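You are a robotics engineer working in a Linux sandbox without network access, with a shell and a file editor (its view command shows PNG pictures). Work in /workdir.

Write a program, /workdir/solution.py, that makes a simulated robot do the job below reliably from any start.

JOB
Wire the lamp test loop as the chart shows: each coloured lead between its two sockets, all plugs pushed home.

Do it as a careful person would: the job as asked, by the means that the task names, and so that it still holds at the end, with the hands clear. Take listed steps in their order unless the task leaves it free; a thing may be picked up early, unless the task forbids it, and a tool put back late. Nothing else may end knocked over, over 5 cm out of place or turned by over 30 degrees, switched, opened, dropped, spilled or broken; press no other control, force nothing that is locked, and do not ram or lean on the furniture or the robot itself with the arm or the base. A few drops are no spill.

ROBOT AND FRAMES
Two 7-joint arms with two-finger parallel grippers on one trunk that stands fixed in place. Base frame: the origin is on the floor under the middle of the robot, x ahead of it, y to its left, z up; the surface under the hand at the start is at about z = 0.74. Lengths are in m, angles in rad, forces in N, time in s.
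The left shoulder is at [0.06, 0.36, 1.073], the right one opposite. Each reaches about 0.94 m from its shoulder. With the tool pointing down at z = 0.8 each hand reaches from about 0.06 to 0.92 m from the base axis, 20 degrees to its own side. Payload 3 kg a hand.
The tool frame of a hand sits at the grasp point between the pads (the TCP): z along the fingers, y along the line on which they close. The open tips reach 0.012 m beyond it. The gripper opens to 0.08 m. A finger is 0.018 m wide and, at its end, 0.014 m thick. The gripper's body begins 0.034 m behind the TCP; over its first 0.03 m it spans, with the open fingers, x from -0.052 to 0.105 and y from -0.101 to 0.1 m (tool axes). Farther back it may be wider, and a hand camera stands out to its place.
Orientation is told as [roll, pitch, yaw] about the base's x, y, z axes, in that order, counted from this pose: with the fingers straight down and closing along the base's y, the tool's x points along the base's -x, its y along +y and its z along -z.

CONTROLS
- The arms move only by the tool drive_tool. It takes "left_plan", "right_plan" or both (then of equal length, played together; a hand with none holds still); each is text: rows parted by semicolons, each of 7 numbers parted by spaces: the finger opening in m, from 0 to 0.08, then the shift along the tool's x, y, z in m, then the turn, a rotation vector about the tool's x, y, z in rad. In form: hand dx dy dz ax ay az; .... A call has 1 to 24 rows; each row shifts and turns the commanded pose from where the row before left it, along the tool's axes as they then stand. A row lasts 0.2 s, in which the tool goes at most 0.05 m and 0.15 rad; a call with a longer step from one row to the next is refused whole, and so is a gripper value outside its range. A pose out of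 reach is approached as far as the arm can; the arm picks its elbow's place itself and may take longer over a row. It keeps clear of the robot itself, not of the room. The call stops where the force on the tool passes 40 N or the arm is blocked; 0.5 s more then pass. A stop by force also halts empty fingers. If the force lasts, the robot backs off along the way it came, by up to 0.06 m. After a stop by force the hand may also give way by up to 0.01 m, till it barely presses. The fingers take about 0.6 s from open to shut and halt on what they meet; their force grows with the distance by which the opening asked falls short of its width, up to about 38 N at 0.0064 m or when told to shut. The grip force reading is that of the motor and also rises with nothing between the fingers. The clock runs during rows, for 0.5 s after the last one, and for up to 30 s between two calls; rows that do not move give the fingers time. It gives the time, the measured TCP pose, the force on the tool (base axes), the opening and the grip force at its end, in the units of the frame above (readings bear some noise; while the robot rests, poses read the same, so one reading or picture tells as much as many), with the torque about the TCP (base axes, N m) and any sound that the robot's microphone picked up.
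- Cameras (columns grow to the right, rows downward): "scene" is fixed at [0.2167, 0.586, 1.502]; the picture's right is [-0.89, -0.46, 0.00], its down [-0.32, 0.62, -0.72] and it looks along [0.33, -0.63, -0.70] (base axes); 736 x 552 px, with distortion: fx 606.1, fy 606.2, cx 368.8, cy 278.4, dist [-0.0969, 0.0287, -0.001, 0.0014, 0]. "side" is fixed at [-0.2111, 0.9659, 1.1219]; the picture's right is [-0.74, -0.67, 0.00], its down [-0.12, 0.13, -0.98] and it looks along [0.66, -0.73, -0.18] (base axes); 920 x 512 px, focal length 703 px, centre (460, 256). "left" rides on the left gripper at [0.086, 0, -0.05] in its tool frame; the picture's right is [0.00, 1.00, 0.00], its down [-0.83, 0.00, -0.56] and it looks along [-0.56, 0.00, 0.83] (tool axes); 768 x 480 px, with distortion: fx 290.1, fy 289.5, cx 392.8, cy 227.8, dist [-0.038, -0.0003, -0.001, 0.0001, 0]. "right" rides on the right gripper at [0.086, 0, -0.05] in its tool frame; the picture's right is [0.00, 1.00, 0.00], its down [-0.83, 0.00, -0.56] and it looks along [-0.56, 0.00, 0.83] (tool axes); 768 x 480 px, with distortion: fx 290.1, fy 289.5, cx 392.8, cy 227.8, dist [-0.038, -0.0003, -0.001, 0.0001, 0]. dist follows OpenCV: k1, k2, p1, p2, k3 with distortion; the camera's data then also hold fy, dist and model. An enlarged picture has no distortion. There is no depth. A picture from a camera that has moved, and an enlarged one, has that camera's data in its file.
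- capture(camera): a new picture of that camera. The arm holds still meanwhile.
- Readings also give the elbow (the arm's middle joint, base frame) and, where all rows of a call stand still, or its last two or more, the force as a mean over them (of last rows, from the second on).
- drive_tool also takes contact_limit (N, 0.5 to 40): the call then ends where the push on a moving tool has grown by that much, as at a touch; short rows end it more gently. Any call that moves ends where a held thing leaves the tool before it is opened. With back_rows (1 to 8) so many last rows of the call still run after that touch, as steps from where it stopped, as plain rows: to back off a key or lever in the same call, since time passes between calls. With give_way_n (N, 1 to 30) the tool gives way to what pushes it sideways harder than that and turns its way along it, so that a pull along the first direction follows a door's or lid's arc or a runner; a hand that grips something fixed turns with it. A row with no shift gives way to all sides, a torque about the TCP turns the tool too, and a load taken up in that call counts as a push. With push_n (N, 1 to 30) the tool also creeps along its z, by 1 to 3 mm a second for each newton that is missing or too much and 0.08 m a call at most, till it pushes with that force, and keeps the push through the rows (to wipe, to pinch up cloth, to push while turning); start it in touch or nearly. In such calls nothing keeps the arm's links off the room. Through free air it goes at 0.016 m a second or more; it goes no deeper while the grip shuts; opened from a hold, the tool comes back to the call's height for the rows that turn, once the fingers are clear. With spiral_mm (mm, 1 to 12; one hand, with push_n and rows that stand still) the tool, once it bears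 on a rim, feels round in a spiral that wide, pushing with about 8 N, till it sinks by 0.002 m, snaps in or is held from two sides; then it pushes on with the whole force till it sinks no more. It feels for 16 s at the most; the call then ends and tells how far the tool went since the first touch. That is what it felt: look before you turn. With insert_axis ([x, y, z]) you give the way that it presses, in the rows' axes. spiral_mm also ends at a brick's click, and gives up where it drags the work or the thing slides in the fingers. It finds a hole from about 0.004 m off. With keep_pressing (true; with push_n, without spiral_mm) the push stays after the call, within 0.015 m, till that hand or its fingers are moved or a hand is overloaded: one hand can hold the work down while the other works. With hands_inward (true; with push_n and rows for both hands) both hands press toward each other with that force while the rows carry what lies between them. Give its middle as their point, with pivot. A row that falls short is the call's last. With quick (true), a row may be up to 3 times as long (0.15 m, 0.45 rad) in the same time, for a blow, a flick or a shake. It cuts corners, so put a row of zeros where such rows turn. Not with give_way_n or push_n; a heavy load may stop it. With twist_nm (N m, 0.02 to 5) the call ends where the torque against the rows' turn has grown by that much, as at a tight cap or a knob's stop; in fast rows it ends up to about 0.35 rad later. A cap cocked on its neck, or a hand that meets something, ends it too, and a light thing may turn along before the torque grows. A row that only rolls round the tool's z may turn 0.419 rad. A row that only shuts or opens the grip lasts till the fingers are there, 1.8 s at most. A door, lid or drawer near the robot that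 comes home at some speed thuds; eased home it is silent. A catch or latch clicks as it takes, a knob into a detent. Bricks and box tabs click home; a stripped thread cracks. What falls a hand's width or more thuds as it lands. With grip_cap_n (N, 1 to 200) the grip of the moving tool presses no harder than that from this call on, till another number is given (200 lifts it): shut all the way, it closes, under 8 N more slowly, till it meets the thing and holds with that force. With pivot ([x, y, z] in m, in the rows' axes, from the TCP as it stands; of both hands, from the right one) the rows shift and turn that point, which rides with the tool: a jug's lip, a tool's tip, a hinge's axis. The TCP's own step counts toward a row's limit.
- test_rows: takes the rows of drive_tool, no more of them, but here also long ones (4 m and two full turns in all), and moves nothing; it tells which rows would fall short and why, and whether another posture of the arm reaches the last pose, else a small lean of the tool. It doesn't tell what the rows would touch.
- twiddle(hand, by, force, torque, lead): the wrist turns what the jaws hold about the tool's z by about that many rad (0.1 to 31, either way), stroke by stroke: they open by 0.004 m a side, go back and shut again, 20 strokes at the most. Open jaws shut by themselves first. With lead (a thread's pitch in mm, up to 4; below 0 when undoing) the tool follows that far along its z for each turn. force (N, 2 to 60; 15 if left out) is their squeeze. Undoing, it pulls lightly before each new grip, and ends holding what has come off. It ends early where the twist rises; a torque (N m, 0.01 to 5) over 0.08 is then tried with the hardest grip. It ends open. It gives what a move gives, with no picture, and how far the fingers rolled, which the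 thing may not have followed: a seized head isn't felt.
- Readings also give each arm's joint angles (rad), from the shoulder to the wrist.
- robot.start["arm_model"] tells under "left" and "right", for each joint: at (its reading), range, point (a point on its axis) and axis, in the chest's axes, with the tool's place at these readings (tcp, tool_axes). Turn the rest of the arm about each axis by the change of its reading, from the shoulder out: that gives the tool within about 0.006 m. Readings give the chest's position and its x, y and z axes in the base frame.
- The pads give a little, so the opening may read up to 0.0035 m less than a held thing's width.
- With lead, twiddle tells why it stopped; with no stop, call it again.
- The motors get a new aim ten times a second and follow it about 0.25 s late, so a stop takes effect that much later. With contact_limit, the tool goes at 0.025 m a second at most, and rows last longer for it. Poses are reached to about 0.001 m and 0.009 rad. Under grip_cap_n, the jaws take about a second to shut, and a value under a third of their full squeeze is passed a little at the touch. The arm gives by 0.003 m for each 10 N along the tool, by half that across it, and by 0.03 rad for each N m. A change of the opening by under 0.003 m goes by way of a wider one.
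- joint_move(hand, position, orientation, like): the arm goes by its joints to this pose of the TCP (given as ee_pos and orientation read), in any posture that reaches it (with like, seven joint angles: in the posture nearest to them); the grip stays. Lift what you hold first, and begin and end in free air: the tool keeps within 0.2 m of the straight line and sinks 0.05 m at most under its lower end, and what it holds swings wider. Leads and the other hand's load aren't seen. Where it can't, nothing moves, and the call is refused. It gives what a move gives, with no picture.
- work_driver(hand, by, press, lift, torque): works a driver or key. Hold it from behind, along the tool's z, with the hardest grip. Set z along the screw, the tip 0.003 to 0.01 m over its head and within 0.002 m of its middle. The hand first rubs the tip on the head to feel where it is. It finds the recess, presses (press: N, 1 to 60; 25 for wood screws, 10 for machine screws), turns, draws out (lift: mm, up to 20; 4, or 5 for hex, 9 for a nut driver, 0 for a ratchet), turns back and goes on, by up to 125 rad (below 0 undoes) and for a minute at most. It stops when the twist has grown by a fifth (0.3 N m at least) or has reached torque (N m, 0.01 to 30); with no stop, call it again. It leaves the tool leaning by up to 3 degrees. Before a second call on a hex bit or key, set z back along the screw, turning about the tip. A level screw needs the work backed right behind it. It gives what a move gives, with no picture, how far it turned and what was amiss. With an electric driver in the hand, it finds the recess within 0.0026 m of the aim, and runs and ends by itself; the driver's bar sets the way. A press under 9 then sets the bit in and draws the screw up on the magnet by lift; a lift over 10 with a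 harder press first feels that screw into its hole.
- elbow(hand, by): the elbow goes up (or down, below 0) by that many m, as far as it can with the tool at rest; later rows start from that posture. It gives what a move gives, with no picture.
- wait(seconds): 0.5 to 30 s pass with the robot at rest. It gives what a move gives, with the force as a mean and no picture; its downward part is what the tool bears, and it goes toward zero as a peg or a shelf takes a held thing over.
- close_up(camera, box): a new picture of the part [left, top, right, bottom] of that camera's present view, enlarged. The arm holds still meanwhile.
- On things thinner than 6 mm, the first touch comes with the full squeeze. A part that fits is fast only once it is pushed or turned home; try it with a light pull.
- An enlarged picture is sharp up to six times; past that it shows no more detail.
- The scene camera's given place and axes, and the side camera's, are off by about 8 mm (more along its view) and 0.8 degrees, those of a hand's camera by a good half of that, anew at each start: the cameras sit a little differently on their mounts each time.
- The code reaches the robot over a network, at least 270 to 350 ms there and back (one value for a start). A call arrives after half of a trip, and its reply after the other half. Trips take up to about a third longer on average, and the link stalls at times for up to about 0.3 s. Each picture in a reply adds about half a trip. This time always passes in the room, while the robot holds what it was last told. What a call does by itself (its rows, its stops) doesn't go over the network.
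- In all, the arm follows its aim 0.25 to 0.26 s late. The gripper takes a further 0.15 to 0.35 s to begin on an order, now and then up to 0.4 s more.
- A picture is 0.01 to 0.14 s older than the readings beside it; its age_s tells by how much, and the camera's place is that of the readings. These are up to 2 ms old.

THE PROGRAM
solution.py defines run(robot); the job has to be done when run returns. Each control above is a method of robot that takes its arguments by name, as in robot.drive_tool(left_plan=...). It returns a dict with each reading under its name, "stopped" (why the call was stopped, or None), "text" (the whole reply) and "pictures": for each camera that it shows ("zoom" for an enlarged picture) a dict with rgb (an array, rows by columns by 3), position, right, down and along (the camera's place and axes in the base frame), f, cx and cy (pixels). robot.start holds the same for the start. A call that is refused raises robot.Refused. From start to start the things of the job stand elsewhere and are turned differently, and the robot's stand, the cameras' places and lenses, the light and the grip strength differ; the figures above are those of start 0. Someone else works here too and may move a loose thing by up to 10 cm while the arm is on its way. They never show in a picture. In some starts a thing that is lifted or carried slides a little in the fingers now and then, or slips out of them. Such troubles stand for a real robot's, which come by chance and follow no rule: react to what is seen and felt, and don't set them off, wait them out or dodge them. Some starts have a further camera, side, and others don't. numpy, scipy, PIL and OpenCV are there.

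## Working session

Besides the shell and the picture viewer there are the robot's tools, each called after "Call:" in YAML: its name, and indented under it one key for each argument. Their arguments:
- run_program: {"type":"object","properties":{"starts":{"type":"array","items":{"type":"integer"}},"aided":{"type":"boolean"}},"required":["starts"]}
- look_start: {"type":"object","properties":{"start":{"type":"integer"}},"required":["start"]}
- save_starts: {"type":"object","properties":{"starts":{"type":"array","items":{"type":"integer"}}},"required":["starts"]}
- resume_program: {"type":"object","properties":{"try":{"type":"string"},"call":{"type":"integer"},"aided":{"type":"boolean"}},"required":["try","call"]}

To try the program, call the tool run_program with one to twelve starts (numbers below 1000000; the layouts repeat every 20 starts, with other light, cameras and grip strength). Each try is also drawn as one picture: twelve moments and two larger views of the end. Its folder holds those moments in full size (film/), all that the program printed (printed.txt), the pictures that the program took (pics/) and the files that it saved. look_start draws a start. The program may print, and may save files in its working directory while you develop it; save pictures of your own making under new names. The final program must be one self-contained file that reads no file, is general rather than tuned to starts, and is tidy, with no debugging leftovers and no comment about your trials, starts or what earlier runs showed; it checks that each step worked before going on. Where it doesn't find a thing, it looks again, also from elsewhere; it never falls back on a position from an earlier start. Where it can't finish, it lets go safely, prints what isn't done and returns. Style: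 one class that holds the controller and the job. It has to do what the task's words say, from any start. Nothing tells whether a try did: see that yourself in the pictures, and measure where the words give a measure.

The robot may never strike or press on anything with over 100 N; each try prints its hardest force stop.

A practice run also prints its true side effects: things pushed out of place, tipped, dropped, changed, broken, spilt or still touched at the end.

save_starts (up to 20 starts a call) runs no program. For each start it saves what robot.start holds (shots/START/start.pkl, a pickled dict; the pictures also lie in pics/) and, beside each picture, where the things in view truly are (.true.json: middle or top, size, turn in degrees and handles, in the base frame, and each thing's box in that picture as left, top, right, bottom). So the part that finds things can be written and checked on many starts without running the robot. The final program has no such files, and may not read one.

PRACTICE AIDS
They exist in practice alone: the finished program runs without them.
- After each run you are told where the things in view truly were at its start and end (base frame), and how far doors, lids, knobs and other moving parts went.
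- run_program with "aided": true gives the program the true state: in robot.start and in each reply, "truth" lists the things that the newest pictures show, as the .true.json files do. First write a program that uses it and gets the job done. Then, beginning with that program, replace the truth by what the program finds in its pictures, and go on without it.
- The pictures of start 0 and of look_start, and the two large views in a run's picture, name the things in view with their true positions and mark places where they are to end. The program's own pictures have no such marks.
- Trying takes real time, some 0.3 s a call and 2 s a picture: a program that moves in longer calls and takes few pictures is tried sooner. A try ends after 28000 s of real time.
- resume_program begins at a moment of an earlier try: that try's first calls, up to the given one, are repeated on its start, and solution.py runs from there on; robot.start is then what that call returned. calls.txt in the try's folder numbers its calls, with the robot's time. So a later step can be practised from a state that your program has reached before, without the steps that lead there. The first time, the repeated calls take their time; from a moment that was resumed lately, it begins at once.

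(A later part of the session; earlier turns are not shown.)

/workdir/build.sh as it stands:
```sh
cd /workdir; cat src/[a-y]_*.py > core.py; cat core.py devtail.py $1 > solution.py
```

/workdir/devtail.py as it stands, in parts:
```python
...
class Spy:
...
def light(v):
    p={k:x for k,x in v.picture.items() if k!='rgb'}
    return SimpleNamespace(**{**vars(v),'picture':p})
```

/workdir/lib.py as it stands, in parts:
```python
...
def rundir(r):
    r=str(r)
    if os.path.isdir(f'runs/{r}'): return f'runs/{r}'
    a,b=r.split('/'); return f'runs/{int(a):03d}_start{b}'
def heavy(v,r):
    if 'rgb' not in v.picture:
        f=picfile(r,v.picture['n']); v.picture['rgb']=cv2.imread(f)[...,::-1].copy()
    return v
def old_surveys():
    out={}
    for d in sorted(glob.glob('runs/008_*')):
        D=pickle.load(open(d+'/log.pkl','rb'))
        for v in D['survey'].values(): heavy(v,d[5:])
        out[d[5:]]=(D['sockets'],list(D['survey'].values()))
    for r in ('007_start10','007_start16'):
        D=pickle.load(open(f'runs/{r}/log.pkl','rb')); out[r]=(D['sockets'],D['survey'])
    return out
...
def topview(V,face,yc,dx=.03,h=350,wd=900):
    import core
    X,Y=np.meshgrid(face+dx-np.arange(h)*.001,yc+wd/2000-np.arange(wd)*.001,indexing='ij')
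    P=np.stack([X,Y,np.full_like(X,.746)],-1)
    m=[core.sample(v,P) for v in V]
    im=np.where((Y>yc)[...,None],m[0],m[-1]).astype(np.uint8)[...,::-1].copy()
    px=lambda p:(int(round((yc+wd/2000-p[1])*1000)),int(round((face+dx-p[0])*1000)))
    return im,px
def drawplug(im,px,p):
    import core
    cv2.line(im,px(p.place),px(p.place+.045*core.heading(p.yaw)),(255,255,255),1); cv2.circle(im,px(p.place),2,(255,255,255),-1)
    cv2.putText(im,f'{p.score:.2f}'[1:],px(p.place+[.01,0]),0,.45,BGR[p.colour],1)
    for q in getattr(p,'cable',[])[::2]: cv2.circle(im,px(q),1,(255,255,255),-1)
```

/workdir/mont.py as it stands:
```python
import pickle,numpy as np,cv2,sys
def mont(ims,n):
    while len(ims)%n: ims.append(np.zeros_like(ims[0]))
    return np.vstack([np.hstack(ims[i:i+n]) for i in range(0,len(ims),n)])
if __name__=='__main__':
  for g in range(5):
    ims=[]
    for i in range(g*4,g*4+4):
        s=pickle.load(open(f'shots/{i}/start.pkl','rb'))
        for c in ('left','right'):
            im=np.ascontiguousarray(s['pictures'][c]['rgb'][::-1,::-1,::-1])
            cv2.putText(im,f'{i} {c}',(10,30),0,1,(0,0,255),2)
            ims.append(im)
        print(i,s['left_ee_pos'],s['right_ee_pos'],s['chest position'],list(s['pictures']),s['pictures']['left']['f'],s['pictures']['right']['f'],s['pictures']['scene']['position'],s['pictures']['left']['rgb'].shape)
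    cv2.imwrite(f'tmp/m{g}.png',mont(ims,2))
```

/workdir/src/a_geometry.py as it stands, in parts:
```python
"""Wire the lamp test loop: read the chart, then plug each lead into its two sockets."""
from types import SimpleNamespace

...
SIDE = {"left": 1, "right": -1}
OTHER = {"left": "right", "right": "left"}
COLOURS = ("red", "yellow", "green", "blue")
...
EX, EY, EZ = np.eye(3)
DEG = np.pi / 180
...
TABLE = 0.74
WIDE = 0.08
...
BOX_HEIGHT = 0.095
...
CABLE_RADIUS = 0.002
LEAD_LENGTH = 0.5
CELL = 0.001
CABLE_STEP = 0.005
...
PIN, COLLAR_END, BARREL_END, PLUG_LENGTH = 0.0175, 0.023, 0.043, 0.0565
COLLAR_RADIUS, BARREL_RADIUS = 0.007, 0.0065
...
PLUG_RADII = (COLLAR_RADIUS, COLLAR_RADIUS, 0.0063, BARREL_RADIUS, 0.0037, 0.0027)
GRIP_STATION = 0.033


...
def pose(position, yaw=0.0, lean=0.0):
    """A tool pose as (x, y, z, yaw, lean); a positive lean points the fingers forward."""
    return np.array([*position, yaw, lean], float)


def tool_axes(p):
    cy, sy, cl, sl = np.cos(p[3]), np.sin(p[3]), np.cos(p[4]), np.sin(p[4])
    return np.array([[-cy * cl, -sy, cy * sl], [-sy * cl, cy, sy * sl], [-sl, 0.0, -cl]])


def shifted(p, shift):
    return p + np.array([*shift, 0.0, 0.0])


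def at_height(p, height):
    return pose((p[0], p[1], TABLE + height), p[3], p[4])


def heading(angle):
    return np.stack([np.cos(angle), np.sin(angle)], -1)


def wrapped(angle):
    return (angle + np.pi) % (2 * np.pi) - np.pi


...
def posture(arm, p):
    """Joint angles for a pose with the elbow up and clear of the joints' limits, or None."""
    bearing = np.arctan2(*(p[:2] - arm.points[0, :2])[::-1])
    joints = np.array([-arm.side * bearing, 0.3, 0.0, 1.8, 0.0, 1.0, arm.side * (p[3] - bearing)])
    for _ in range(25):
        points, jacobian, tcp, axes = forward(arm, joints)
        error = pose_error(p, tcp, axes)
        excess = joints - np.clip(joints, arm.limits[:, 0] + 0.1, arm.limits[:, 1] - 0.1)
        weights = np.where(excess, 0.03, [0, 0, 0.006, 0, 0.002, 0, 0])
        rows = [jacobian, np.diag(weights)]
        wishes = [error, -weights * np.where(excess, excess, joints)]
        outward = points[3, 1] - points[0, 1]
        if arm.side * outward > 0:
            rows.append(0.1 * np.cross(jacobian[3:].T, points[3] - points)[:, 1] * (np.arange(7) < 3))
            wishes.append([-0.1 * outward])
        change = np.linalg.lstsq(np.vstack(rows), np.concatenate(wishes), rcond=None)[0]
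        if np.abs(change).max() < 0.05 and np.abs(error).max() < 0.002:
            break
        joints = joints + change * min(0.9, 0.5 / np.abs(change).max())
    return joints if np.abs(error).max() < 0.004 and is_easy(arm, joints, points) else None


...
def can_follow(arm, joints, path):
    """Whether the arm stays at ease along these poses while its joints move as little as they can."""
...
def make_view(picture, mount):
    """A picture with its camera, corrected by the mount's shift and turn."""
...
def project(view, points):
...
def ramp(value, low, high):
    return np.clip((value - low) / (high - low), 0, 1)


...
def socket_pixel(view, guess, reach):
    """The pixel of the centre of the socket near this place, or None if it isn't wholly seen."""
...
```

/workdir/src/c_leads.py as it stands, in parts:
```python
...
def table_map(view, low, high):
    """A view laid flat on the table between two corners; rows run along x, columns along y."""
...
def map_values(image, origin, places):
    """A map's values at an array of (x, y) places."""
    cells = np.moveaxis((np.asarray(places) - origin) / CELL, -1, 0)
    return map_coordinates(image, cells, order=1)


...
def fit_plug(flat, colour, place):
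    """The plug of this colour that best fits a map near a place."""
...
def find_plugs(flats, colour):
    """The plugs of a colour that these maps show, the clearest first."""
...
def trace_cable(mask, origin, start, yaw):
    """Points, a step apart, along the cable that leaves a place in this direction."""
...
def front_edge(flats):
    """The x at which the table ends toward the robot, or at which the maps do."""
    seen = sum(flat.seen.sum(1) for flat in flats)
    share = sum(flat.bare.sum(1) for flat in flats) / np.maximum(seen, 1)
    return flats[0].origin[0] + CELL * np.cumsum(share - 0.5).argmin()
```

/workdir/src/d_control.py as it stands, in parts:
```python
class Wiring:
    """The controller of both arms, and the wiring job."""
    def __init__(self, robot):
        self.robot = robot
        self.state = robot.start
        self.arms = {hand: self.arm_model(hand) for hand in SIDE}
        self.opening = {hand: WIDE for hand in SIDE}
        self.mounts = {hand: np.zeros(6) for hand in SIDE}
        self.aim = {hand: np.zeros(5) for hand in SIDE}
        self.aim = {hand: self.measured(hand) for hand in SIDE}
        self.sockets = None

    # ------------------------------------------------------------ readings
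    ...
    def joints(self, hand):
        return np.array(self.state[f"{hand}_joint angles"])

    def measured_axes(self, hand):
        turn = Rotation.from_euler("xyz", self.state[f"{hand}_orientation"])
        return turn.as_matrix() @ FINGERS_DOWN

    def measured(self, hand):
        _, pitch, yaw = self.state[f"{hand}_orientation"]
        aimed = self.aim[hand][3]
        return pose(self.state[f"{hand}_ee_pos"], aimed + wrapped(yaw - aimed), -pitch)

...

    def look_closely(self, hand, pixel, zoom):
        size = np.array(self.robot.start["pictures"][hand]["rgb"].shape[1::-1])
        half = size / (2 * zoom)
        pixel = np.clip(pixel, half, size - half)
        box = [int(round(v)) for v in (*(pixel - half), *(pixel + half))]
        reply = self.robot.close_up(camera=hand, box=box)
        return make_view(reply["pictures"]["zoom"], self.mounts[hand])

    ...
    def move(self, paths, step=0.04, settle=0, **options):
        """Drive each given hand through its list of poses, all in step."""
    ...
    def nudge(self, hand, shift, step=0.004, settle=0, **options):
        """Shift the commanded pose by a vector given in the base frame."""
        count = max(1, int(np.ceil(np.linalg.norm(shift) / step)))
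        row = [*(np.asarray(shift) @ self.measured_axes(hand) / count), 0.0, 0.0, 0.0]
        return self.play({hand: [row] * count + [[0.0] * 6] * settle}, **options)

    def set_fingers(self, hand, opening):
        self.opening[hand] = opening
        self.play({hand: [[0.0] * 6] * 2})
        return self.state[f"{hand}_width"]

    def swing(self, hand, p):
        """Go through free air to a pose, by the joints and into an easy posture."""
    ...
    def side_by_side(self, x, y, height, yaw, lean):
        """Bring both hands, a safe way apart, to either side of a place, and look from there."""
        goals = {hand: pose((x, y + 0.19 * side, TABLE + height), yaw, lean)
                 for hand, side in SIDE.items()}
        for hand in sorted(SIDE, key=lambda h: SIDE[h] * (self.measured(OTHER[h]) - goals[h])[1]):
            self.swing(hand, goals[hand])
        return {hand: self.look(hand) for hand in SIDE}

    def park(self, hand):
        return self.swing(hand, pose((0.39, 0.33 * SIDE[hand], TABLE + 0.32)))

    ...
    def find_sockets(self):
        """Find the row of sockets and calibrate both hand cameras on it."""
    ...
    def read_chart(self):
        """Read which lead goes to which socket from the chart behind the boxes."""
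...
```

View /workdir/tmp/m.png

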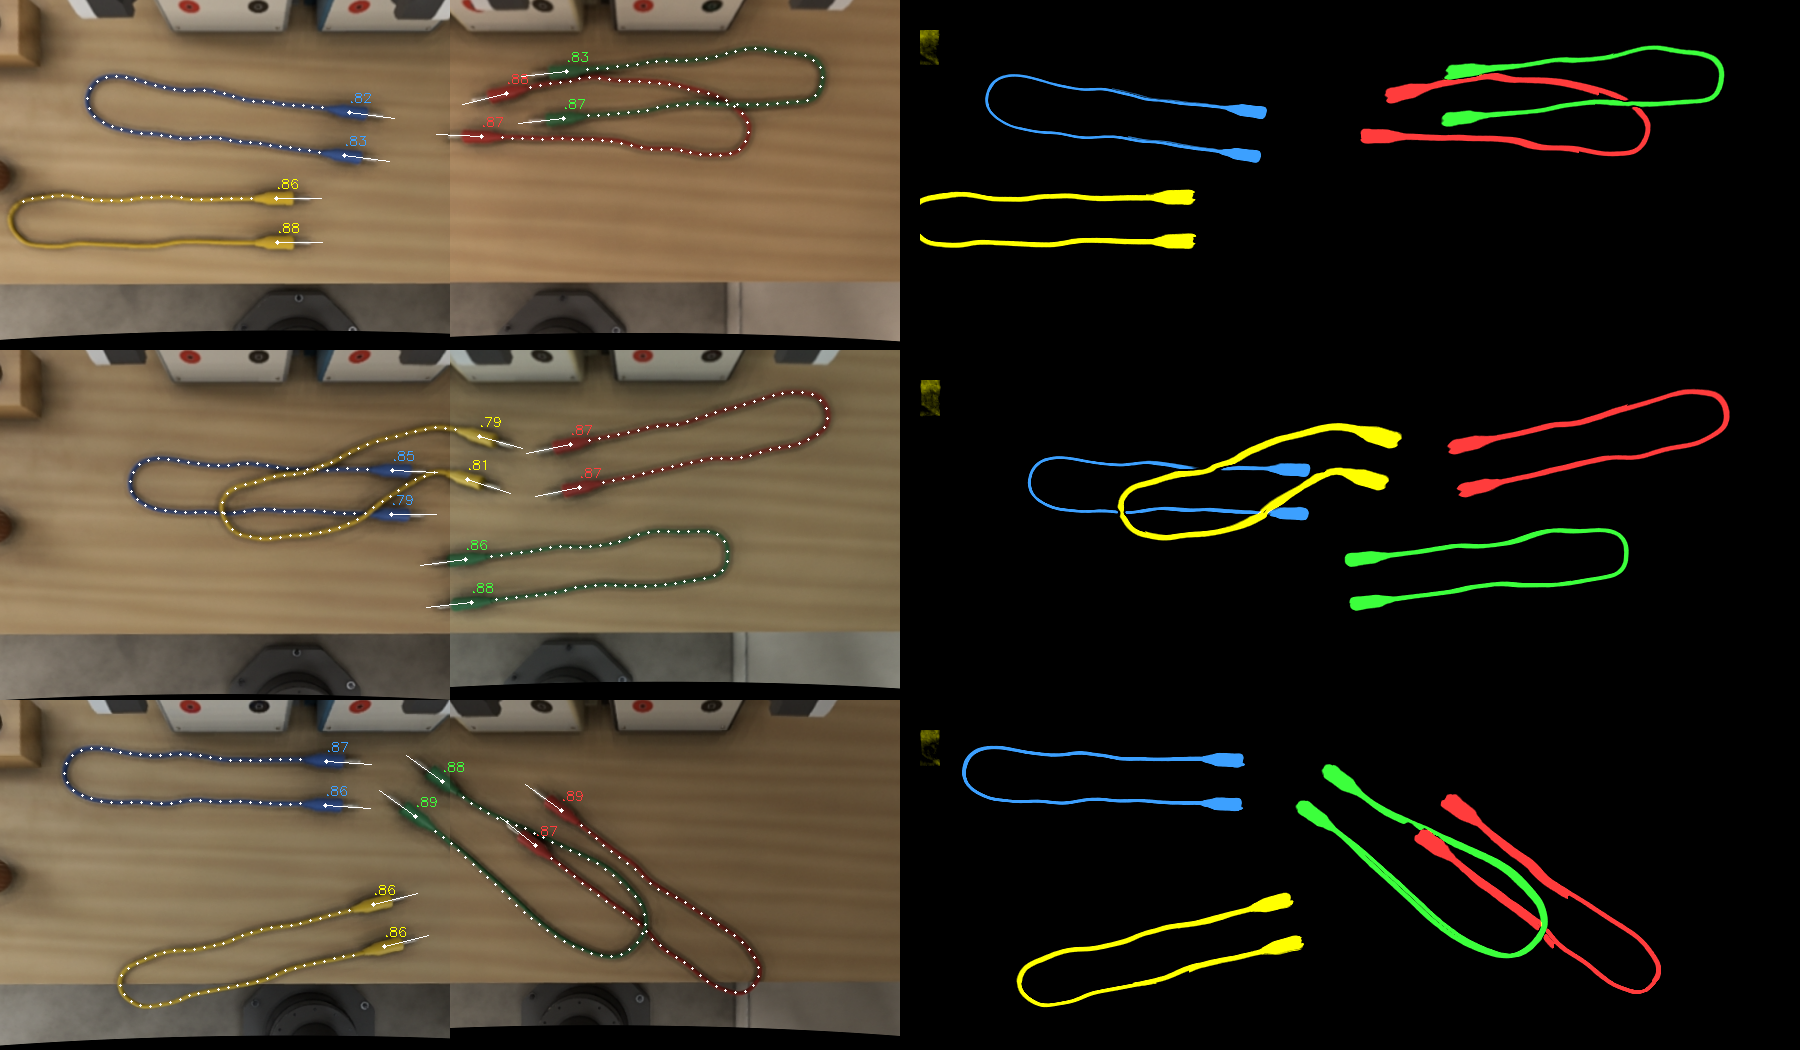

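```bash
cd /workdir && python3 - <<'E'
s=open('/workdir/src/a_geometry.py').read()
s=s.replace('''GRIP_STATION = 0.033
''','''GRIP_STATION = 0.036

CARRY_HEIGHT = 0.13
# The corners of a hand's body, wrist and camera in its tool frame.
HAND_OUTLINE = np.array(
    [(x, y, -0.034) for x in (-0.019, 0.019) for y in np.linspace(-0.102, 0.102, 13)]
    + [(x, y, -0.07) for x in (-0.026, 0.026) for y in (-0.102, 0.102)]
    + [(-0.052, y, -0.0435) for y in np.linspace(-0.04, 0.04, 5)]
    + [(x, y, -0.038) for x in (0.07, 0.105) for y in (-0.025, 0.0, 0.025)])
''')
s=s.replace("from types import","from itertools import product\nfrom types import")
s=s.replace('''def heading(angle)''','''def touch_height(lean):
    """The TCP's height over the table when the fingertips touch it."""
    return 0.0125 * np.cos(lean) + 0.008 * abs(np.sin(lean))


def heading(angle)''')
s=s.replace('''def wrapped(angle)''','''def angle_of(vector):
    return np.arctan2(vector[..., 1], vector[..., 0])


def wrapped(angle)''')
s=s.replace("np.arctan2(*(p[:2] - arm.points[0, :2])[::-1])","angle_of(p[:2] - arm.points[0, :2])")
open('/workdir/src/a_geometry.py','w').write(s)
s=open('/workdir/src/d_control.py').read()
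s=s.replace("pose((0.39, 0.33 * SIDE[hand], TABLE + 0.32))","pose((0.39, 0.36 * SIDE[hand], TABLE + 0.32))")
s=s.replace('''        self.sockets = None
''','''        self.sockets = self.face = self.middle = self.chart = self.table = None
        self.plugged = set()
        self.misses = []
''')
open('/workdir/src/d_control.py','w').write(s)
E
cat > src/e_job.py <<'E'

    # ------------------------------------------------------------ leads on the table

    def open_sockets(self, colour):
        return [k for k, name in enumerate(self.chart) if name == colour and k not in self.plugged]

    def survey(self):
        """Look down on the table with both hands and find the loose plugs and their cables."""
        views = self.side_by_side(self.face - 0.10, self.middle, 0.215, 0.0, -21 * DEG)
        low = np.array([self.face - 0.31, self.sockets[-1, 1] - 0.18])
        high = np.array([self.face, self.sockets[0, 1] + 0.18])
        flats = [table_map(view, low, high) for view in views.values()]
        masks = {colour: np.maximum(*(flat.masks[colour] for flat in flats)) for colour in COLOURS}
        plugs = []
        for colour in COLOURS:
            count = len(self.open_sockets(colour))
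            found = find_plugs(flats, colour) if count else []
            plugs += [plug for plug in found if plug.place[0] < self.face - 0.005][:count]
        for plug in plugs:
            tail = plug.place - (PLUG_LENGTH - GRIP_STATION) * heading(plug.yaw)
            plug.cable = trace_cable(masks[plug.colour], low, tail, plug.yaw + np.pi)
        self.table = SimpleNamespace(views=views, origin=low, masks=masks, plugs=plugs,
                                     edge=front_edge(flats))
        for plug in plugs:
            plug.others = self.other_things(plug)

    def other_things(self, plug):
        """A map of the other leads and of all other plugs."""
        table = self.table
        others = np.max([mask for c, mask in table.masks.items() if c != plug.colour], 0)
        for other in table.plugs:
            if other is not plug:
                ends = other.place + np.outer([0, GRIP_STATION], heading(other.yaw))
                cv2.polylines(others, [np.int32((ends - table.origin)[:, ::-1] / CELL)], False, 1, 3)
        return others

    # ------------------------------------------------------------ planning

    def clearance(self, p, opening):
        """How far a hand at this pose stays from the boxes, the seated plugs and the sides."""
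        fingers = [(x, y * (opening / 2 + thick), z) for x in (-0.01, 0.01) for y in (-1, -0.5, 0.5, 1)
                   for thick, z in ((0.014, 0.012), (0.026, -0.025))]
        points = p[:3] + np.vstack([HAND_OUTLINE, fingers]) @ tool_axes(p).T
        right, left = self.sockets[[-1, 0], 1]
        blocks = [[(self.face, right - 0.03, 0), (2, left + 0.03, TABLE + BOX_HEIGHT + 0.03)],
                  [(0, -2, 0), (2, right - 0.22, 2)],
                  [(0, left + 0.175, 0), (2, 2, 2)]]
        blocks += [[(x - 0.032, y - 0.008, 0), (2, y + 0.008, z + COLLAR_RADIUS)]
                   for x, y, z in self.sockets[sorted(self.plugged)]]
        low, high = np.array(blocks).transpose(1, 0, 2)[:, :, None]
        return np.maximum(low - points, points - high).max(-1).min()

    def reaches(self, hand, p):
        """Whether a hand can work at a pose, and over it, while the other is parked."""
        return (SIDE[hand] * p[1] > -0.16 - max(0.0, p[0] - 0.53)
                and all(posture(self.arms[hand], q) is not None
                        for q in (p, at_height(p, CARRY_HEIGHT))))

    def seat_pose(self, socket, lean):
        """The pose in which a hand holds a plug that is home in this socket."""
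        return pose(self.sockets[socket] + [PIN - GRIP_STATION, 0, touch_height(lean) - BARREL_RADIUS],
                    0.0, lean)

    def hands_for(self, socket):
        seat = self.seat_pose(socket, 15 * DEG)
        return [hand for hand in SIDE
                if all(self.reaches(hand, shifted(seat, back * EX)) for back in (0.005, -0.05))]

    def clutter(self, plug, p, opening):
        """The area, in square millimetres, of what lies in the fingers' way."""
        along, across = np.meshgrid(np.arange(-0.009, 0.014, CELL),
                                    np.arange(-opening / 2 - 0.015, opening / 2 + 0.015, CELL))
        places = (p[:2] + along[..., None] * heading(p[3])
                  + across[..., None] * heading(p[3] + np.pi / 2))
        own = map_values(self.table.masks[plug.colour], self.table.origin, places)
        own[np.abs(across) < opening / 2 + 0.001] = 0
        return np.maximum(own, map_values(plug.others, self.table.origin, places)).sum()

    def grips(self, plug, along):
        """The best way for each hand to take a plug, or its cable that far behind it."""
        place, yaw, radius = plug.place, plug.yaw, BARREL_RADIUS
        if along:
            i = round((along - PLUG_LENGTH + GRIP_STATION) / CABLE_STEP)
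            place, radius = plug.cable[i], CABLE_RADIUS
            yaw = angle_of(plug.cable[i - 2] - plug.cable[i + 2])
        if place[0] < self.table.edge + 0.003:
            return []
        found = []
        for flip, skew, lean, play in product((0, np.pi), np.arange(-36, 37, 12) * DEG,
                                              (15 * DEG, 20 * DEG), (0.006, 0.003)):
            p = pose((*place, TABLE + touch_height(lean)), yaw + flip + skew, lean)
            opening = 2 * (radius / np.cos(skew) + 0.01 * abs(np.tan(skew)) + play)
            if self.clearance(p, opening) > 0.005:
                clutter = self.clutter(plug, p, opening)
                cost = (skew ** 2 + 0.5 * lean - 15 * play + 0.05 * flip + 1.5 * along
                        + 3 * ramp(clutter, 4, 20) + clutter / 100)
                found.append(SimpleNamespace(plug=plug, along=along, pose=p, opening=opening,
                                             flip=flip, cost=cost))
        grips = []
        misses = sum(np.linalg.norm(place - miss) < 0.015 for miss in self.misses)
        for hand, side in SIDE.items():
            easiest = angle_of(place - self.arms[hand].points[0, :2]) - side * np.pi / 4
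            for grip in sorted(found, key=lambda grip: grip.cost)[:24]:
                p = pose(grip.pose[:3], easiest + wrapped(grip.pose[3] - easiest), grip.pose[4])
                if self.reaches(hand, p):
                    cost = grip.cost + max(0.0, -side * place[1]) + 0.7 * misses
                    grips.append(SimpleNamespace(**{**vars(grip), "hand": hand, "pose": p, "cost": cost}))
                    break
        return grips

    def plugging_plans(self, plug):
        """The ways to take a plug straight to one of its sockets."""
        sockets = self.open_sockets(plug.colour)
        twins = [p for p in self.table.plugs if p.colour == plug.colour and p is not plug]
        for grip, socket in product(self.grips(plug, 0.0), sockets):
            if grip.flip or grip.hand not in self.hands_for(socket):
                continue
            cost = grip.cost + max(0.0, -SIDE[grip.hand] * self.sockets[socket, 1])
            for twin in twins:
                is_left = (plug.place - twin.place) @ heading(plug.yaw + np.pi / 2) > 0
                cost += 0.3 * (is_left != (socket == sockets[0]))
                cost += 0.5 + 0.3 * ramp(plug.place[0] - twin.place[0], -0.03, 0.03)
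            yield SimpleNamespace(grip=grip, socket=socket, cost=cost)

    def resting_cost(self, plug, places, yaws):
        """How badly a plug would lie at each of these places for being plugged in from there."""
        table = self.table
        free = CELL * cv2.distanceTransform(np.uint8(plug.others < 0.4), cv2.DIST_L2, 3)
        room = 0.07 + 0.075 * np.abs(np.sin(yaws)) + 0.09 * np.maximum(0, -np.cos(yaws))
        sockets = self.open_sockets(plug.colour)
        stretch = np.min([
            np.maximum(np.linalg.norm(places - self.arms[hand].points[0, :2], axis=1) - 0.75,
                       -0.12 - SIDE[hand] * places[:, 1])
            for socket in sockets for hand in self.hands_for(socket) or SIDE], 0)
        shortfalls = (places[:, 0] + room - self.face, table.edge + 0.07 - places[:, 0],
                      0.045 - map_values(free, table.origin, places), stretch,
                      np.abs(places[:, 1] - self.middle) - 0.29)
        return (np.maximum(shortfalls, 0).sum(0) / 0.025
                + 0.6 * np.abs(places[:, 1] - self.sockets[sockets, 1].mean()))

    def shifting_plan(self, grip):
        """The best place to take this grip to so that its plug can then be plugged in, or None."""
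        plug, start = grip.plug, grip.pose[:2]
        goals = np.array(list(product(np.arange(self.table.edge - 0.05, self.face - 0.05, 0.015),
                                      self.middle + np.arange(-0.36, 0.36, 0.015),
                                      [0.0] if grip.along else np.arange(-60, 61, 30) * DEG)))
        goals, places, yaws = goals[:, :2], goals[:, :2], goals[:, 2]
        if grip.along:
            places = trailed(plug.place, start, goals, grip.along)
            yaws = angle_of(places - goals)
        turns = wrapped(yaws + grip.flip - grip.pose[3])
        costs = (self.resting_cost(plug, places, yaws) + 0.8 * np.linalg.norm(goals - start, axis=1)
                 + 10 * np.maximum(0, self.table.edge + 0.02 - goals[:, 0]))
        if grip.along > 0.12:
            turns = wrapped(yaws - angle_of(plug.place - start))
        for socket in self.plugged:
            if self.chart[socket] == plug.colour:
                span = np.linalg.norm(goals - self.sockets[socket, :2], axis=1)
                costs[span > LEAD_LENGTH - 0.03 - grip.along] = np.inf
        costs += 0.08 * np.abs(turns)
        for i in np.argsort(costs)[:120]:
            goal = pose((*goals[i], grip.pose[2]), grip.pose[3] + turns[i], grip.pose[4])
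            if (np.isfinite(costs[i]) and self.clearance(goal, grip.opening) > 0.008
                    and self.reaches(grip.hand, goal)):
                return SimpleNamespace(grip=grip, socket=None, goal=goal,
                                       cost=1.3 + grip.cost + costs[i])
        return None

    def best_plan(self, plug):
        plans = list(self.plugging_plans(plug))
        cable_seen = min(0.34, CABLE_STEP * (len(plug.cable) + 1))
        for along in (0.0, *np.arange(0.035, cable_seen, 0.015)):
            if any(plan.cost < 1.4 + 1.5 * along for plan in plans):
                break
            plans += filter(None, map(self.shifting_plan, self.grips(plug, along)))
        return min(plans, key=lambda plan: plan.cost, default=None)

    # ------------------------------------------------------------ handling

    def travel(self, hand, goal, *onward):
        """Go gently to a pose if the arm can then also go on from there; else by the joints."""
        if can_follow(self.arms[hand], self.joints(hand), [self.measured(hand), goal, *onward]):
            return self.move({hand: [goal]}, step=0.03)
        return self.swing(hand, goal)

    def aim_again(self, grip):
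        """The grip's pose, put right by a close look from above; None if the lead has moved."""
        hand, plug, place = grip.hand, grip.plug, grip.pose[:2]
        flat = table_map(self.look_at(hand, [*place, TABLE], 2.5), place - 0.07, place + 0.07)
        if not grip.along:
            seen = fit_plug(flat, plug.colour, place)
            print("   again", (seen.place - place) * 1000, (seen.yaw - plug.yaw) / DEG, seen.score)
            if seen.score < 0.55 or abs(wrapped(seen.yaw - plug.yaw)) > 15 * DEG:
                return None
            shift = seen.place - place
        else:
            shifts = np.outer(np.arange(-0.012, 0.0121, CELL / 2), heading(grip.pose[3] + np.pi / 2))
            ridge = cv2.GaussianBlur(flat.masks[plug.colour], None, 2)
            values = map_values(ridge, flat.origin, place + shifts)
            print("   again", shifts[values.argmax()] * 1000, values.max())
            if values.max() < 0.3:
                return None
            shift = shifts[np.argmax(values - 20 * np.linalg.norm(shifts, axis=1))]
        goal = shifted(grip.pose, [*shift, 0])
        return goal if self.clearance(goal, grip.opening) > 0.003 else None

    def holds(self, grip):
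        least, most = (0.0005, 0.006) if grip.along else (0.0095, 0.0135)
        return least < self.state[f"{grip.hand}_width"] < most

    def take(self, grip):
        """Shut a hand on a plug or cable with the fingertips on the table."""
        hand = grip.hand
        if not (self.park(OTHER[hand]) and self.swing(hand, at_height(grip.pose, CARRY_HEIGHT))):
            return False
        goal = self.aim_again(grip)
        if goal is None:
            return False
        self.opening[hand] = grip.opening
        care = {"contact_limit": 8} if self.clearance(goal, WIDE) < 0.012 else {}
        if not self.move({hand: [at_height(goal, CARRY_HEIGHT), shifted(goal, 0.016 * EZ)]},
                         step=0.015, settle=1, **care):
            return False
        self.nudge(hand, goal[:3] - self.measured(hand)[:3], step=0.003, contact_limit=4)
        self.set_fingers(hand, 0.0)
        return self.holds(grip)

    def carry(self, grip, goal, height):
        """Lift what a hand holds, take it over a pose and lower it there."""
        hand = grip.hand
        start, above = at_height(self.measured(hand), height), at_height(goal, height)
        return (self.move({hand: [start]}, step=0.02) and self.travel(hand, above, goal)
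                and self.move({hand: [goal]}, step=0.015, settle=2) and self.holds(grip))

    def let_go(self, hand, back=0.0):
        """Open the fingers a little and lift the hand clear."""
        if not self.opening[hand]:
            self.set_fingers(hand, self.state[f"{hand}_width"] + 0.014)
        here = self.measured(hand)
        if here[2] < TABLE + CARRY_HEIGHT - 0.01:
            clear = shifted(here, [-back, 0, 0.03])
            self.move({hand: [clear, at_height(clear, CARRY_HEIGHT + 0.02)]}, step=0.02)

    def shift_lead(self, plan):
        return self.carry(plan.grip, shifted(plan.goal, 0.008 * EZ), CARRY_HEIGHT)

    def heard_snap(self):
        return "snap" in self.state["text"]

    def plug_in(self, plan):
        """Carry the held plug to its socket and push it home."""
        hand = plan.grip.hand
        seat = self.seat_pose(plan.socket, plan.grip.pose[4])
        seat[2] += self.measured(hand)[2] - plan.grip.pose[2]
        before = shifted(seat, -(PIN + 0.012) * EX)
        if not self.carry(plan.grip, shifted(before, -0.02 * EX), CARRY_HEIGHT):
            return False
        self.nudge(hand, before[:3] - self.measured(hand)[:3], step=0.01, settle=2)
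        view = self.look_at(hand, self.measured(hand)[:3] - 0.004 * EZ, 4)
        pixel = socket_pixel(view, self.sockets[plan.socket], 0.004)
        print("   socket", None if pixel is None else (pixel - project(view, self.sockets[plan.socket])) / view.focal * 150, (self.measured(hand) - before) * 1000)
        self.nudge(hand, (seat[:3] - self.measured(hand)[:3]) * [0, 1, 1])
        self.nudge(hand, (PIN + 0.014) * EX, step=0.002, contact_limit=6)
        snapped = self.heard_snap()
        if not snapped and self.measured(hand)[0] < seat[0] - 0.010:
            axis = (EX @ self.measured_axes(hand)).tolist()
            self.play({hand: [[0.0] * 6] * 4}, push_n=18, spiral_mm=5, insert_axis=axis)
            snapped = self.heard_snap()
        if not snapped and self.measured(hand)[0] > seat[0] - 0.010:
            self.nudge(hand, (seat[0] + 0.006 - self.measured(hand)[0]) * EX, step=0.001,
                       contact_limit=20)
            snapped = self.heard_snap()
        print("   seated", snapped, (self.measured(hand) - seat) * 1000)
        if snapped:
            self.plugged.add(plan.socket)
        else:
            self.nudge(hand, -0.08 * EX, step=0.01)
            self.nudge(hand, -0.028 * EZ, step=0.01)
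        return snapped

    # ------------------------------------------------------------ the job

    def step(self):
        plans = filter(None, map(self.best_plan, self.table.plugs))
        plan = min(plans, key=lambda plan: plan.cost, default=None)
        self.plan = plan
        if plan is None:
            return False
        act = self.shift_lead if plan.socket is None else self.plug_in
        if not (self.take(plan.grip) and act(plan)):
            self.misses.append(plan.grip.pose[:2])
        self.let_go(plan.grip.hand, 0.008 if plan.socket in self.plugged else 0.0)
        return True
E
cat >> src/c_leads.py <<'E'


def trailed(place, start, goals, length):
    """Where a plug ends up when its cable, held that far off, is drawn from start to each goal."""
    places = np.tile(place, (len(goals), 1))
    for share in np.linspace(0, 1, 25):
        hands = start + share * (goals - start)
        spans = np.linalg.norm(places - hands, axis=1, keepdims=True)
        places = hands + (places - hands) * length / np.maximum(spans, length)
    return places
E
python3 - <<'E'
s=open('/workdir/src/d_control.py').read()
a=s.index('    def look_closely'); b=s.index('        box = [int')
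s=s[:a]+'''    def look_at(self, hand, point, zoom):
        """An enlarged view of a point from where the hand is."""
        start = self.robot.start
        local = (point - self.measured(hand)[:3]) @ self.measured_axes(hand)
        as_at_start = start[f"{hand}_ee_pos"] + self.start_axes[hand] @ local
        pixel = project(make_view(start["pictures"][hand], self.mounts[hand]), as_at_start)
        size = np.array(start["pictures"][hand]["rgb"].shape[1::-1])
        half = size / (2 * zoom)
        pixel = np.clip(pixel, half, size - half)
'''+s[b:]
s=s.replace('''        self.sockets = self.face''','''        self.start_axes = {hand: self.measured_axes(hand) for hand in SIDE}
        self.sockets = self.face''')
open('/workdir/src/d_control.py','w').write(s)
E
cat >> devtail.py <<'E'
def describe(plan):
    if plan is None: return 'NO PLAN'
    g=plan.grip
    return f"{g.plug.colour} {g.hand} along={g.along:.3f} at {g.pose[:2].round(3)} yaw={g.pose[3]/DEG:.0f} (plug {g.plug.yaw/DEG:.0f}) lean={g.pose[4]/DEG:.0f} open={g.opening:.3f} cost={plan.cost:.2f}/{g.cost:.2f} -> "+(f"socket {plan.socket}" if plan.socket is not None else f"{plan.goal[:2].round(3)} yaw={plan.goal[3]/DEG:.0f}")
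def slim(p): return SimpleNamespace(**{k:v for k,v in vars(p).items() if k not in('others',)})
E
cat > tail_dev.py <<'E'
def run(robot):
    robot=Spy(robot); w=Wiring(robot); D={'steps':[]}
    try:
        ok=w.find_sockets(); print(ok,w.sockets.round(4).T,w.mounts)
        D['sockets']=w.sockets; D['mounts']=w.mounts; D['n0']=robot.np
        print(w.read_chart(),w.chart)
        for i in range(22):
            w.survey(); t=w.table
            S=dict(views={h:light(v) for h,v in t.views.items()},plugs=[slim(p) for p in t.plugs],plugged=set(w.plugged),misses=list(w.misses),call=robot.n,grip=None)
            D['steps'].append(S)
            if len(w.plugged)==8: break
            nm=len(w.misses); r=w.step()
            print(f'STEP {i}',describe(w.plan),'MISS' if len(w.misses)>nm else '')
            if not r: break
            S.update(grip=w.plan.grip.pose,goal=w.plan.goal if w.plan.socket is None else w.sockets[w.plan.socket],miss=len(w.misses)>nm)
    except Exception: traceback.print_exc(file=__import__('sys').stdout)
    pickle.dump(D,open('log.pkl','wb'))
    print(' '*2600); print('RESULT',len(D['steps'])-1,'steps',len(w.misses),'misses',sorted(w.plugged))
E
bash build.sh tail_dev.py
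cat > t6.py <<'E'
from solution import *
from lib import *
import time
class R: pass
for r,(S,V) in old_surveys().items():
    rb=R(); rb.start=pickle.load(open(f'shots/{int(r[9:])%20}/start.pkl','rb'))
    w=Wiring(rb); w.sockets=S; w.face=S[:,0].min(); w.middle=S[:,1].mean(); w.chart=['red','yellow','red','green','blue','green','yellow','blue']
    w.side_by_side=lambda *a: dict(zip(SIDE,V))
    w.survey(); print(r,round(w.face,3),[''.join(h[0] for h in w.hands_for(k)) for k in range(8)])
    if r[-2:] not in ('26','10','33'): continue
    for p in w.table.plugs:
        t=time.time(); pl=w.best_plan(p); print('  ',p.place.round(3),describe(pl),round(time.time()-t,1))
E
python3 t6.py
```

```text
008_start23 0.634 ['lr', 'lr', 'lr', 'lr', 'lr', 'r', 'r', 'r']
008_start26 0.585 ['l', 'lr', 'lr', 'lr', 'lr', 'r', 'r', 'r']
   [ 0.499 -0.128] red right along=0.110 at [ 0.478 -0.236] yaw=78 (plug 78) lean=15 open=0.010 cost=1.99/0.25 -> [ 0.371 -0.405] yaw=61 1.2
   [ 0.544 -0.129] red right along=0.245 at [ 0.503 -0.37 ] yaw=56 (plug 80) lean=15 open=0.016 cost=3.59/0.41 -> [ 0.356 -0.135] yaw=-23 1.5
   [0.399 0.115] yellow right along=0.000 at [0.399 0.115] yaw=278 (plug -82) lean=15 open=0.025 cost=0.66/0.16 -> socket 6 0.0
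   [0.443 0.121] yellow left along=0.000 at [0.443 0.121] yaw=-80 (plug -80) lean=15 open=0.025 cost=0.84/0.04 -> socket 1 0.0
   [ 0.468 -0.028] green right along=0.000 at [ 0.468 -0.028] yaw=98 (plug 98) lean=15 open=0.025 cost=0.84/0.04 -> socket 5 0.0
   [ 0.426 -0.037] green right along=0.000 at [ 0.426 -0.037] yaw=98 (plug 98) lean=15 open=0.025 cost=0.54/0.04 -> socket 3 0.0
   [0.48  0.085] blue right along=0.000 at [0.48  0.085] yaw=-72 (plug -84) lean=15 open=0.024 cost=0.72/0.22 -> socket 7 0.0
   [0.524 0.089] blue left along=0.095 at [0.514 0.184] yaw=-50 (plug -84) lean=15 open=0.031 cost=2.39/0.58 -> [ 0.356 -0.015] yaw=37 2.3
008_start31 0.735 ['l', 'lr', 'lr', 'lr', 'lr', 'r', 'r', 'r']
008_start32 0.734 ['l', 'lr', 'lr', 'lr', 'lr', 'r', 'r', 'r']
008_start33 0.634 ['l', 'lr', 'lr', 'lr', 'lr', 'lr', 'r', 'r']
   [ 0.552 -0.124] red right along=0.000 at [ 0.552 -0.124] yaw=42 (plug 54) lean=15 open=0.024 cost=1.02/0.13 -> socket 2 0.0
   [ 0.517 -0.097] red right along=0.065 at [ 0.477 -0.148] yaw=232 (plug 52) lean=15 open=0.010 cost=2.24/0.34 -> [0.435 0.05 ] yaw=111 1.0
   [0.459 0.07 ] yellow left along=0.000 at [0.459 0.07 ] yaw=-76 (plug -76) lean=15 open=0.025 cost=0.84/0.04 -> socket 1 0.0
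   [0.417 0.059] yellow right along=0.000 at [0.417 0.059] yaw=-76 (plug -76) lean=15 open=0.025 cost=0.60/0.10 -> socket 6 0.0
   [0.546 0.022] green left along=0.000 at [0.546 0.022] yaw=42 (plug 54) lean=15 open=0.030 cost=0.58/0.08 -> socket 3 0.0
   [ 0.582 -0.004] green right along=0.000 at [ 0.582 -0.004] yaw=18 (plug 54) lean=20 open=0.043 cost=1.28/0.48 -> socket 5 0.0
   [0.604 0.117] blue left along=0.185 at [0.61  0.302] yaw=-61 (plug -92) lean=15 open=0.031 cost=3.15/0.71 -> [0.375 0.245] yaw=5 1.8
   [0.559 0.118] blue left along=0.140 at [0.563 0.258] yaw=-70 (plug -94) lean=20 open=0.020 cost=2.04/0.34 -> [0.405 0.215] yaw=-8 1.3
008_start38 0.585 ['l', 'l', 'lr', 'lr', 'lr', 'lr', 'r', 'r']
007_start10 0.785 ['l', 'l', 'lr', 'lr', 'r', 'r', 'r', 'r']
   [ 0.712 -0.127] red right along=0.140 at [ 0.691 -0.265] yaw=48 (plug 82) lean=15 open=0.025 cost=2.09/0.43 -> [ 0.558 -0.18 ] yaw=-16 1.1
   [ 0.756 -0.133] red right along=0.215 at [ 0.729 -0.346] yaw=80 (plug 82) lean=20 open=0.016 cost=2.88/0.41 -> [ 0.483 -0.285] yaw=22 2.4
   [0.606 0.088] yellow left along=0.000 at [0.606 0.088] yaw=-80 (plug -80) lean=15 open=0.025 cost=0.84/0.04 -> socket 1 0.1
   [0.563 0.079] yellow right along=0.000 at [0.563 0.079] yaw=-78 (plug -78) lean=15 open=0.025 cost=0.62/0.12 -> socket 6 0.1
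   [ 0.609 -0.054] green right along=0.000 at [ 0.609 -0.054] yaw=80 (plug 80) lean=15 open=0.025 cost=0.54/0.04 -> socket 3 0.1
   [ 0.653 -0.061] green right along=0.000 at [ 0.653 -0.061] yaw=80 (plug 80) lean=15 open=0.025 cost=0.84/0.04 -> socket 5 0.1
   [0.724 0.116] blue left along=0.110 at [0.716 0.225] yaw=-75 (plug -98) lean=15 open=0.016 cost=2.04/0.21 -> [0.573 0.015] yaw=37 3.4
   [0.767 0.109] blue left along=0.140 at [0.756 0.248] yaw=-51 (plug -98) lean=20 open=0.025 cost=2.37/0.47 -> [ 0.558 -0.03 ] yaw=72 1.8
007_start16 0.684 ['lr', 'lr', 'lr', 'lr', 'lr', 'lr', 'r', 'r']
```

```bash
cd /workdir && python3 - <<'E'
s=open('src/e_job.py').read()
s=s.replace('''            cost = grip.cost + max(0.0, -SIDE[grip.hand] * self.sockets[socket, 1])
''','''            cost = (grip.cost + max(0.0, -SIDE[grip.hand] * self.sockets[socket, 1])
                    + 0.3 * max(0.0, abs(grip.pose[3]) - np.pi))
''')
open('src/e_job.py','w').write(s)
E
bash build.sh tail_dev.py
cat > steps.py <<'E'
# steps.py run/start ncols scale [first last]
import sys
from core import *
from lib import *
r=sys.argv[1]; n=int(sys.argv[2]); sc=float(sys.argv[3]); ims=[]
def add(r,sel):
    D=pickle.load(open(rundir(r)+'/log.pkl','rb')); S=D['sockets']; face=S[:,0].min(); yc=S[:,1].mean()
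    for i in (range(len(D['steps'])) if sel is None else sel):
        if i>=len(D['steps']): break
        st=D['steps'][i]
        im,px=topview([heavy(v,r) for v in st['views'].values()],face,yc,dx=.04,h=340,wd=860)
        for p in st['plugs']: p.cable=[]; drawplug(im,px,p)
        if st['grip'] is not None:
            g=st['grip']; a=.02*heading(g[3]+np.pi/2)
            cv2.line(im,px(g[:2]-a),px(g[:2]+a),(255,0,255),3); cv2.arrowedLine(im,px(g),px(st['goal']),(255,0,255),1,tipLength=.04)
        im=cv2.resize(im,None,fx=sc,fy=sc,interpolation=cv2.INTER_AREA)
        cv2.putText(im,f"{r} {i}{' MISS' if st.get('miss') else ''}",(5,im.shape[0]-6),0,.5,(255,255,255),1); ims.append(im)
if len(sys.argv)==4: add(r,None)
for k in sys.argv[4:]:
    if '/' in k: r=k
    elif ':' in k: add(r,range(*map(int,k.split(':'))))
    else: add(r,[int(k)])
cv2.imwrite('tmp/m.png',mont(ims,n))
E
```

```text
(no output)
```

Call:
run_program:
  starts: [20,30,33]

```text
start 20: the program ran to its end; ended at 583 s after 274 calls; force stops 1, the hardest at 40 N; side effects: none; picture: runs/009_start20/film.png
truly, at the start (base frame, m): red test lead middle [0.531, -0.246, 0.743]; red banana plug middle [0.526, -0.091, 0.746], turned 87.0 degrees; red banana plug middle [0.57, -0.096, 0.746], turned 66.0 degrees; yellow test lead middle [0.455, 0.226, 0.743]; yellow banana plug middle [0.414, 0.075, 0.746], turned 104.0 degrees; yellow banana plug middle [0.457, 0.069, 0.746], turned 83.0 degrees; blue test lead middle [0.557, 0.155, 0.743]; blue banana plug middle [0.55, -0.001, 0.746], turned 96.0 degrees; blue banana plug middle [0.594, 0.004, 0.746], turned 85.0 degrees; green test lead middle [0.397, -0.233, 0.742]; green banana plug middle [0.411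, -0.078, 0.746], turned -5.0 degrees; green banana plug middle [0.454, -0.088, 0.746], turned 2.0 degrees; opal round bulb middle [0.63, 0.434, 0.783], turned 90.0 degrees; wiring chart middle [0.861, 0.111, 0.873], turned -93.0 degrees; brown bulb holder middle [0.49, 0.445, 0.765], turned 90.0 degrees; amber round bulb middle [0.63, 0.506, 0.783], turned 90.0 degrees
truly, at the end (base frame, m): red test lead middle [0.478, 0.099, 0.758]; red banana plug middle [0.626, 0.182, 0.782], turned -75.0 degrees; red banana plug middle [0.626, 0.034, 0.782], turned 95.0 degrees; yellow test lead middle [0.492, 0.158, 0.76]; yellow banana plug middle [0.626, 0.094, 0.782], turned 134.0 degrees; yellow banana plug middle [0.626, 0.242, 0.782], turned 101.0 degrees; blue test lead middle [0.491, -0.202, 0.762]; blue banana plug middle [0.626, -0.262, 0.782], turned -57.0 degrees; blue banana plug middle [0.626, -0.114, 0.782], turned -143.0 degrees; green test lead middle [0.477, -0.122, 0.759]; green banana plug middle [0.626, -0.054, 0.782], turned -69.0 degrees; green banana plug middle [0.626, -0.202, 0.782], turned 90.0 degrees; opal round bulb middle [0.63, 0.434, 0.783], turned 90.0 degrees; brown bulb holder middle [0.49, 0.445, 0.765], turned 90.0 degrees; wiring chart middle [0.861, 0.111, 0.873], turned -93.0 degrees; amber round bulb middle [0.63, 0.506, 0.783], turned 90.0 degrees
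                                                                                                                                                                                                                                                                                                                                                                                                                                                                                                                                                                                                                                                                                                                                                                                                                                                                                                                                                                                                                                                                                                                                                                                                                                                                                                                                                                                                                                                                                                                                                                                                                                                                                                                                                                                                                                                                                                                                                                                                                                                                                                                                                                                                                                                                                                                                                                                                                                                                                                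                                                 
RESULT 13 steps 0 misses [0, 1, 2, 3, 4, 5, 6, 7]

start 30: the program ran to its end; ended at 789 s after 341 calls; force stops 1, the hardest at 40 N; side effects: none; picture: runs/009_start30/film.png
truly, at the start (base frame, m): red test lead middle [0.713, -0.272, 0.743]; red banana plug middle [0.713, -0.116, 0.746], turned 85.0 degrees; red banana plug middle [0.756, -0.122, 0.746], turned 64.0 degrees; yellow test lead middle [0.556, 0.225, 0.742]; yellow banana plug middle [0.564, 0.069, 0.746], turned 155.0 degrees; yellow banana plug middle [0.607, 0.078, 0.746], turned 123.0 degrees; blue test lead middle [0.731, 0.255, 0.743]; blue banana plug middle [0.721, 0.106, 0.746], turned 89.0 degrees; blue banana plug middle [0.765, 0.1, 0.746], turned 89.0 degrees; green test lead middle [0.607, -0.199, 0.743]; green banana plug middle [0.61, -0.043, 0.746], turned 83.0 degrees; green banana plug middle [0.654, -0.05, 0.746], turned 57.0 degrees; brown bulb holder middle [0.64, 0.395, 0.765], turned 90.0 degrees; opal round bulb middle [0.78, 0.384, 0.783], turned 90.0 degrees; black bulb holder middle [0.64, 0.465, 0.765], turned 90.0 degrees; amber round bulb middle [0.78, 0.456, 0.783], turned 90.0 degrees
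truly, at the end (base frame, m): red test lead middle [0.638, 0.115, 0.761]; red banana plug middle [0.776, 0.192, 0.782], turned -98.0 degrees; red banana plug middle [0.776, 0.044, 0.782], turned 174.0 degrees; yellow test lead middle [0.665, -0.06, 0.758]; yellow banana plug middle [0.776, -0.252, 0.782], turned -101.0 degrees; yellow banana plug middle [0.776, 0.132, 0.782], turned -105.0 degrees; blue test lead middle [0.569, -0.099, 0.676]; blue banana plug middle [0.776, -0.104, 0.782], turned 47.0 degrees; blue banana plug middle [0.533, -0.1, 0.441], turned 78.0 degrees; green test lead middle [0.627, -0.084, 0.758]; green banana plug middle [0.776, -0.016, 0.782], turned 46.0 degrees; green banana plug middle [0.776, -0.164, 0.782], turned 50.0 degrees; opal round bulb middle [0.78, 0.384, 0.783], turned 90.0 degrees; brown bulb holder middle [0.64, 0.395, 0.765], turned 90.0 degrees; amber round bulb middle [0.78, 0.456, 0.783], turned 90.0 degrees; black bulb holder middle [0.64, 0.465, 0.765], turned 90.0 degrees
                                                                                                                                                                                                                                                                                                                                                                                                                                                                                                                                                                                                                                                                                                                                                                                                                                                                                                                                                                                                                                                                                                                                                                                                                                                                                                                                                                                                            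                                                                                                                                                                                                                                                                                                                                                                                                                                                                                                                                                                                                                                                                                                                                                                                                                                                                                                                                                                                                                                                                                                                                        
RESULT 18 steps 3 misses [0, 1, 2, 3, 4, 5, 6]

start 33: the program ran to its end; ended at 543 s after 255 calls; force stops 0; side effects: none; picture: runs/009_start33/film.png
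truly, at the start (base frame, m): red test lead middle [0.448, -0.224, 0.743]; red banana plug middle [0.524, -0.088, 0.746], turned 60.0 degrees; red banana plug middle [0.559, -0.114, 0.746], turned 33.0 degrees; yellow test lead middle [0.404, 0.205, 0.742]; yellow banana plug middle [0.42, 0.049, 0.746], turned 169.0 degrees; yellow banana plug middle [0.463, 0.06, 0.746], turned 166.0 degrees; blue test lead middle [0.589, 0.262, 0.743]; blue banana plug middle [0.56, 0.109, 0.746], turned 88.0 degrees; blue banana plug middle [0.604, 0.107, 0.746], turned 77.0 degrees; green test lead middle [0.484, -0.108, 0.743]; green banana plug middle [0.553, 0.031, 0.746], turned 41.0 degrees; green banana plug middle [0.589, 0.005, 0.746], turned 46.0 degrees; opal round bulb middle [0.63, 0.434, 0.783], turned 90.0 degrees; brown bulb holder middle [0.49, 0.445, 0.765], turned 90.0 degrees; amber round bulb middle [0.63, 0.506, 0.783], turned 90.0 degrees; wiring chart middle [0.869, -0.069, 0.873], turned -91.0 degrees
truly, at the end (base frame, m): red test lead middle [0.507, 0.199, 0.778]; red banana plug middle [0.626, 0.094, 0.782], turned 90.0 degrees; red banana plug middle [0.626, 0.242, 0.782], turned 90.0 degrees; yellow test lead middle [0.514, -0.01, 0.762]; yellow banana plug middle [0.626, -0.202, 0.782], turned 133.0 degrees; yellow banana plug middle [0.626, 0.182, 0.782], turned 144.0 degrees; blue test lead middle [0.499, -0.156, 0.764]; blue banana plug middle [0.626, -0.054, 0.782], turned 164.0 degrees; blue banana plug middle [0.626, -0.262, 0.782], turned -9.0 degrees; green test lead middle [0.482, -0.048, 0.752]; green banana plug middle [0.626, 0.034, 0.782], turned -80.0 degrees; green banana plug middle [0.626, -0.114, 0.782], turned 9.0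 degrees; opal round bulb middle [0.63, 0.434, 0.783], turned 90.0 degrees; brown bulb holder middle [0.49, 0.445, 0.765], turned 90.0 degrees; wiring chart middle [0.869, -0.069, 0.873], turned -91.0 degrees; amber round bulb middle [0.63, 0.506, 0.783], turned 90.0 degrees
                                                                                                                                                                                                                                                                                                                                                                                                                                                                                                                                                                                                                                                                                                                                                                                                                                                                                                                                                                                                                                                                                                                                                                                                                                                                                                                                                                                                                                                                                                                                                                                                                                                                                                                                                                                                                                                                                                                                                                                                                                                                                                                                                                                                            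                                                                                                                                                                                                                                                                                                                                     
RESULT 12 steps 0 misses [0, 1, 2, 3, 4, 5, 6, 7]
```

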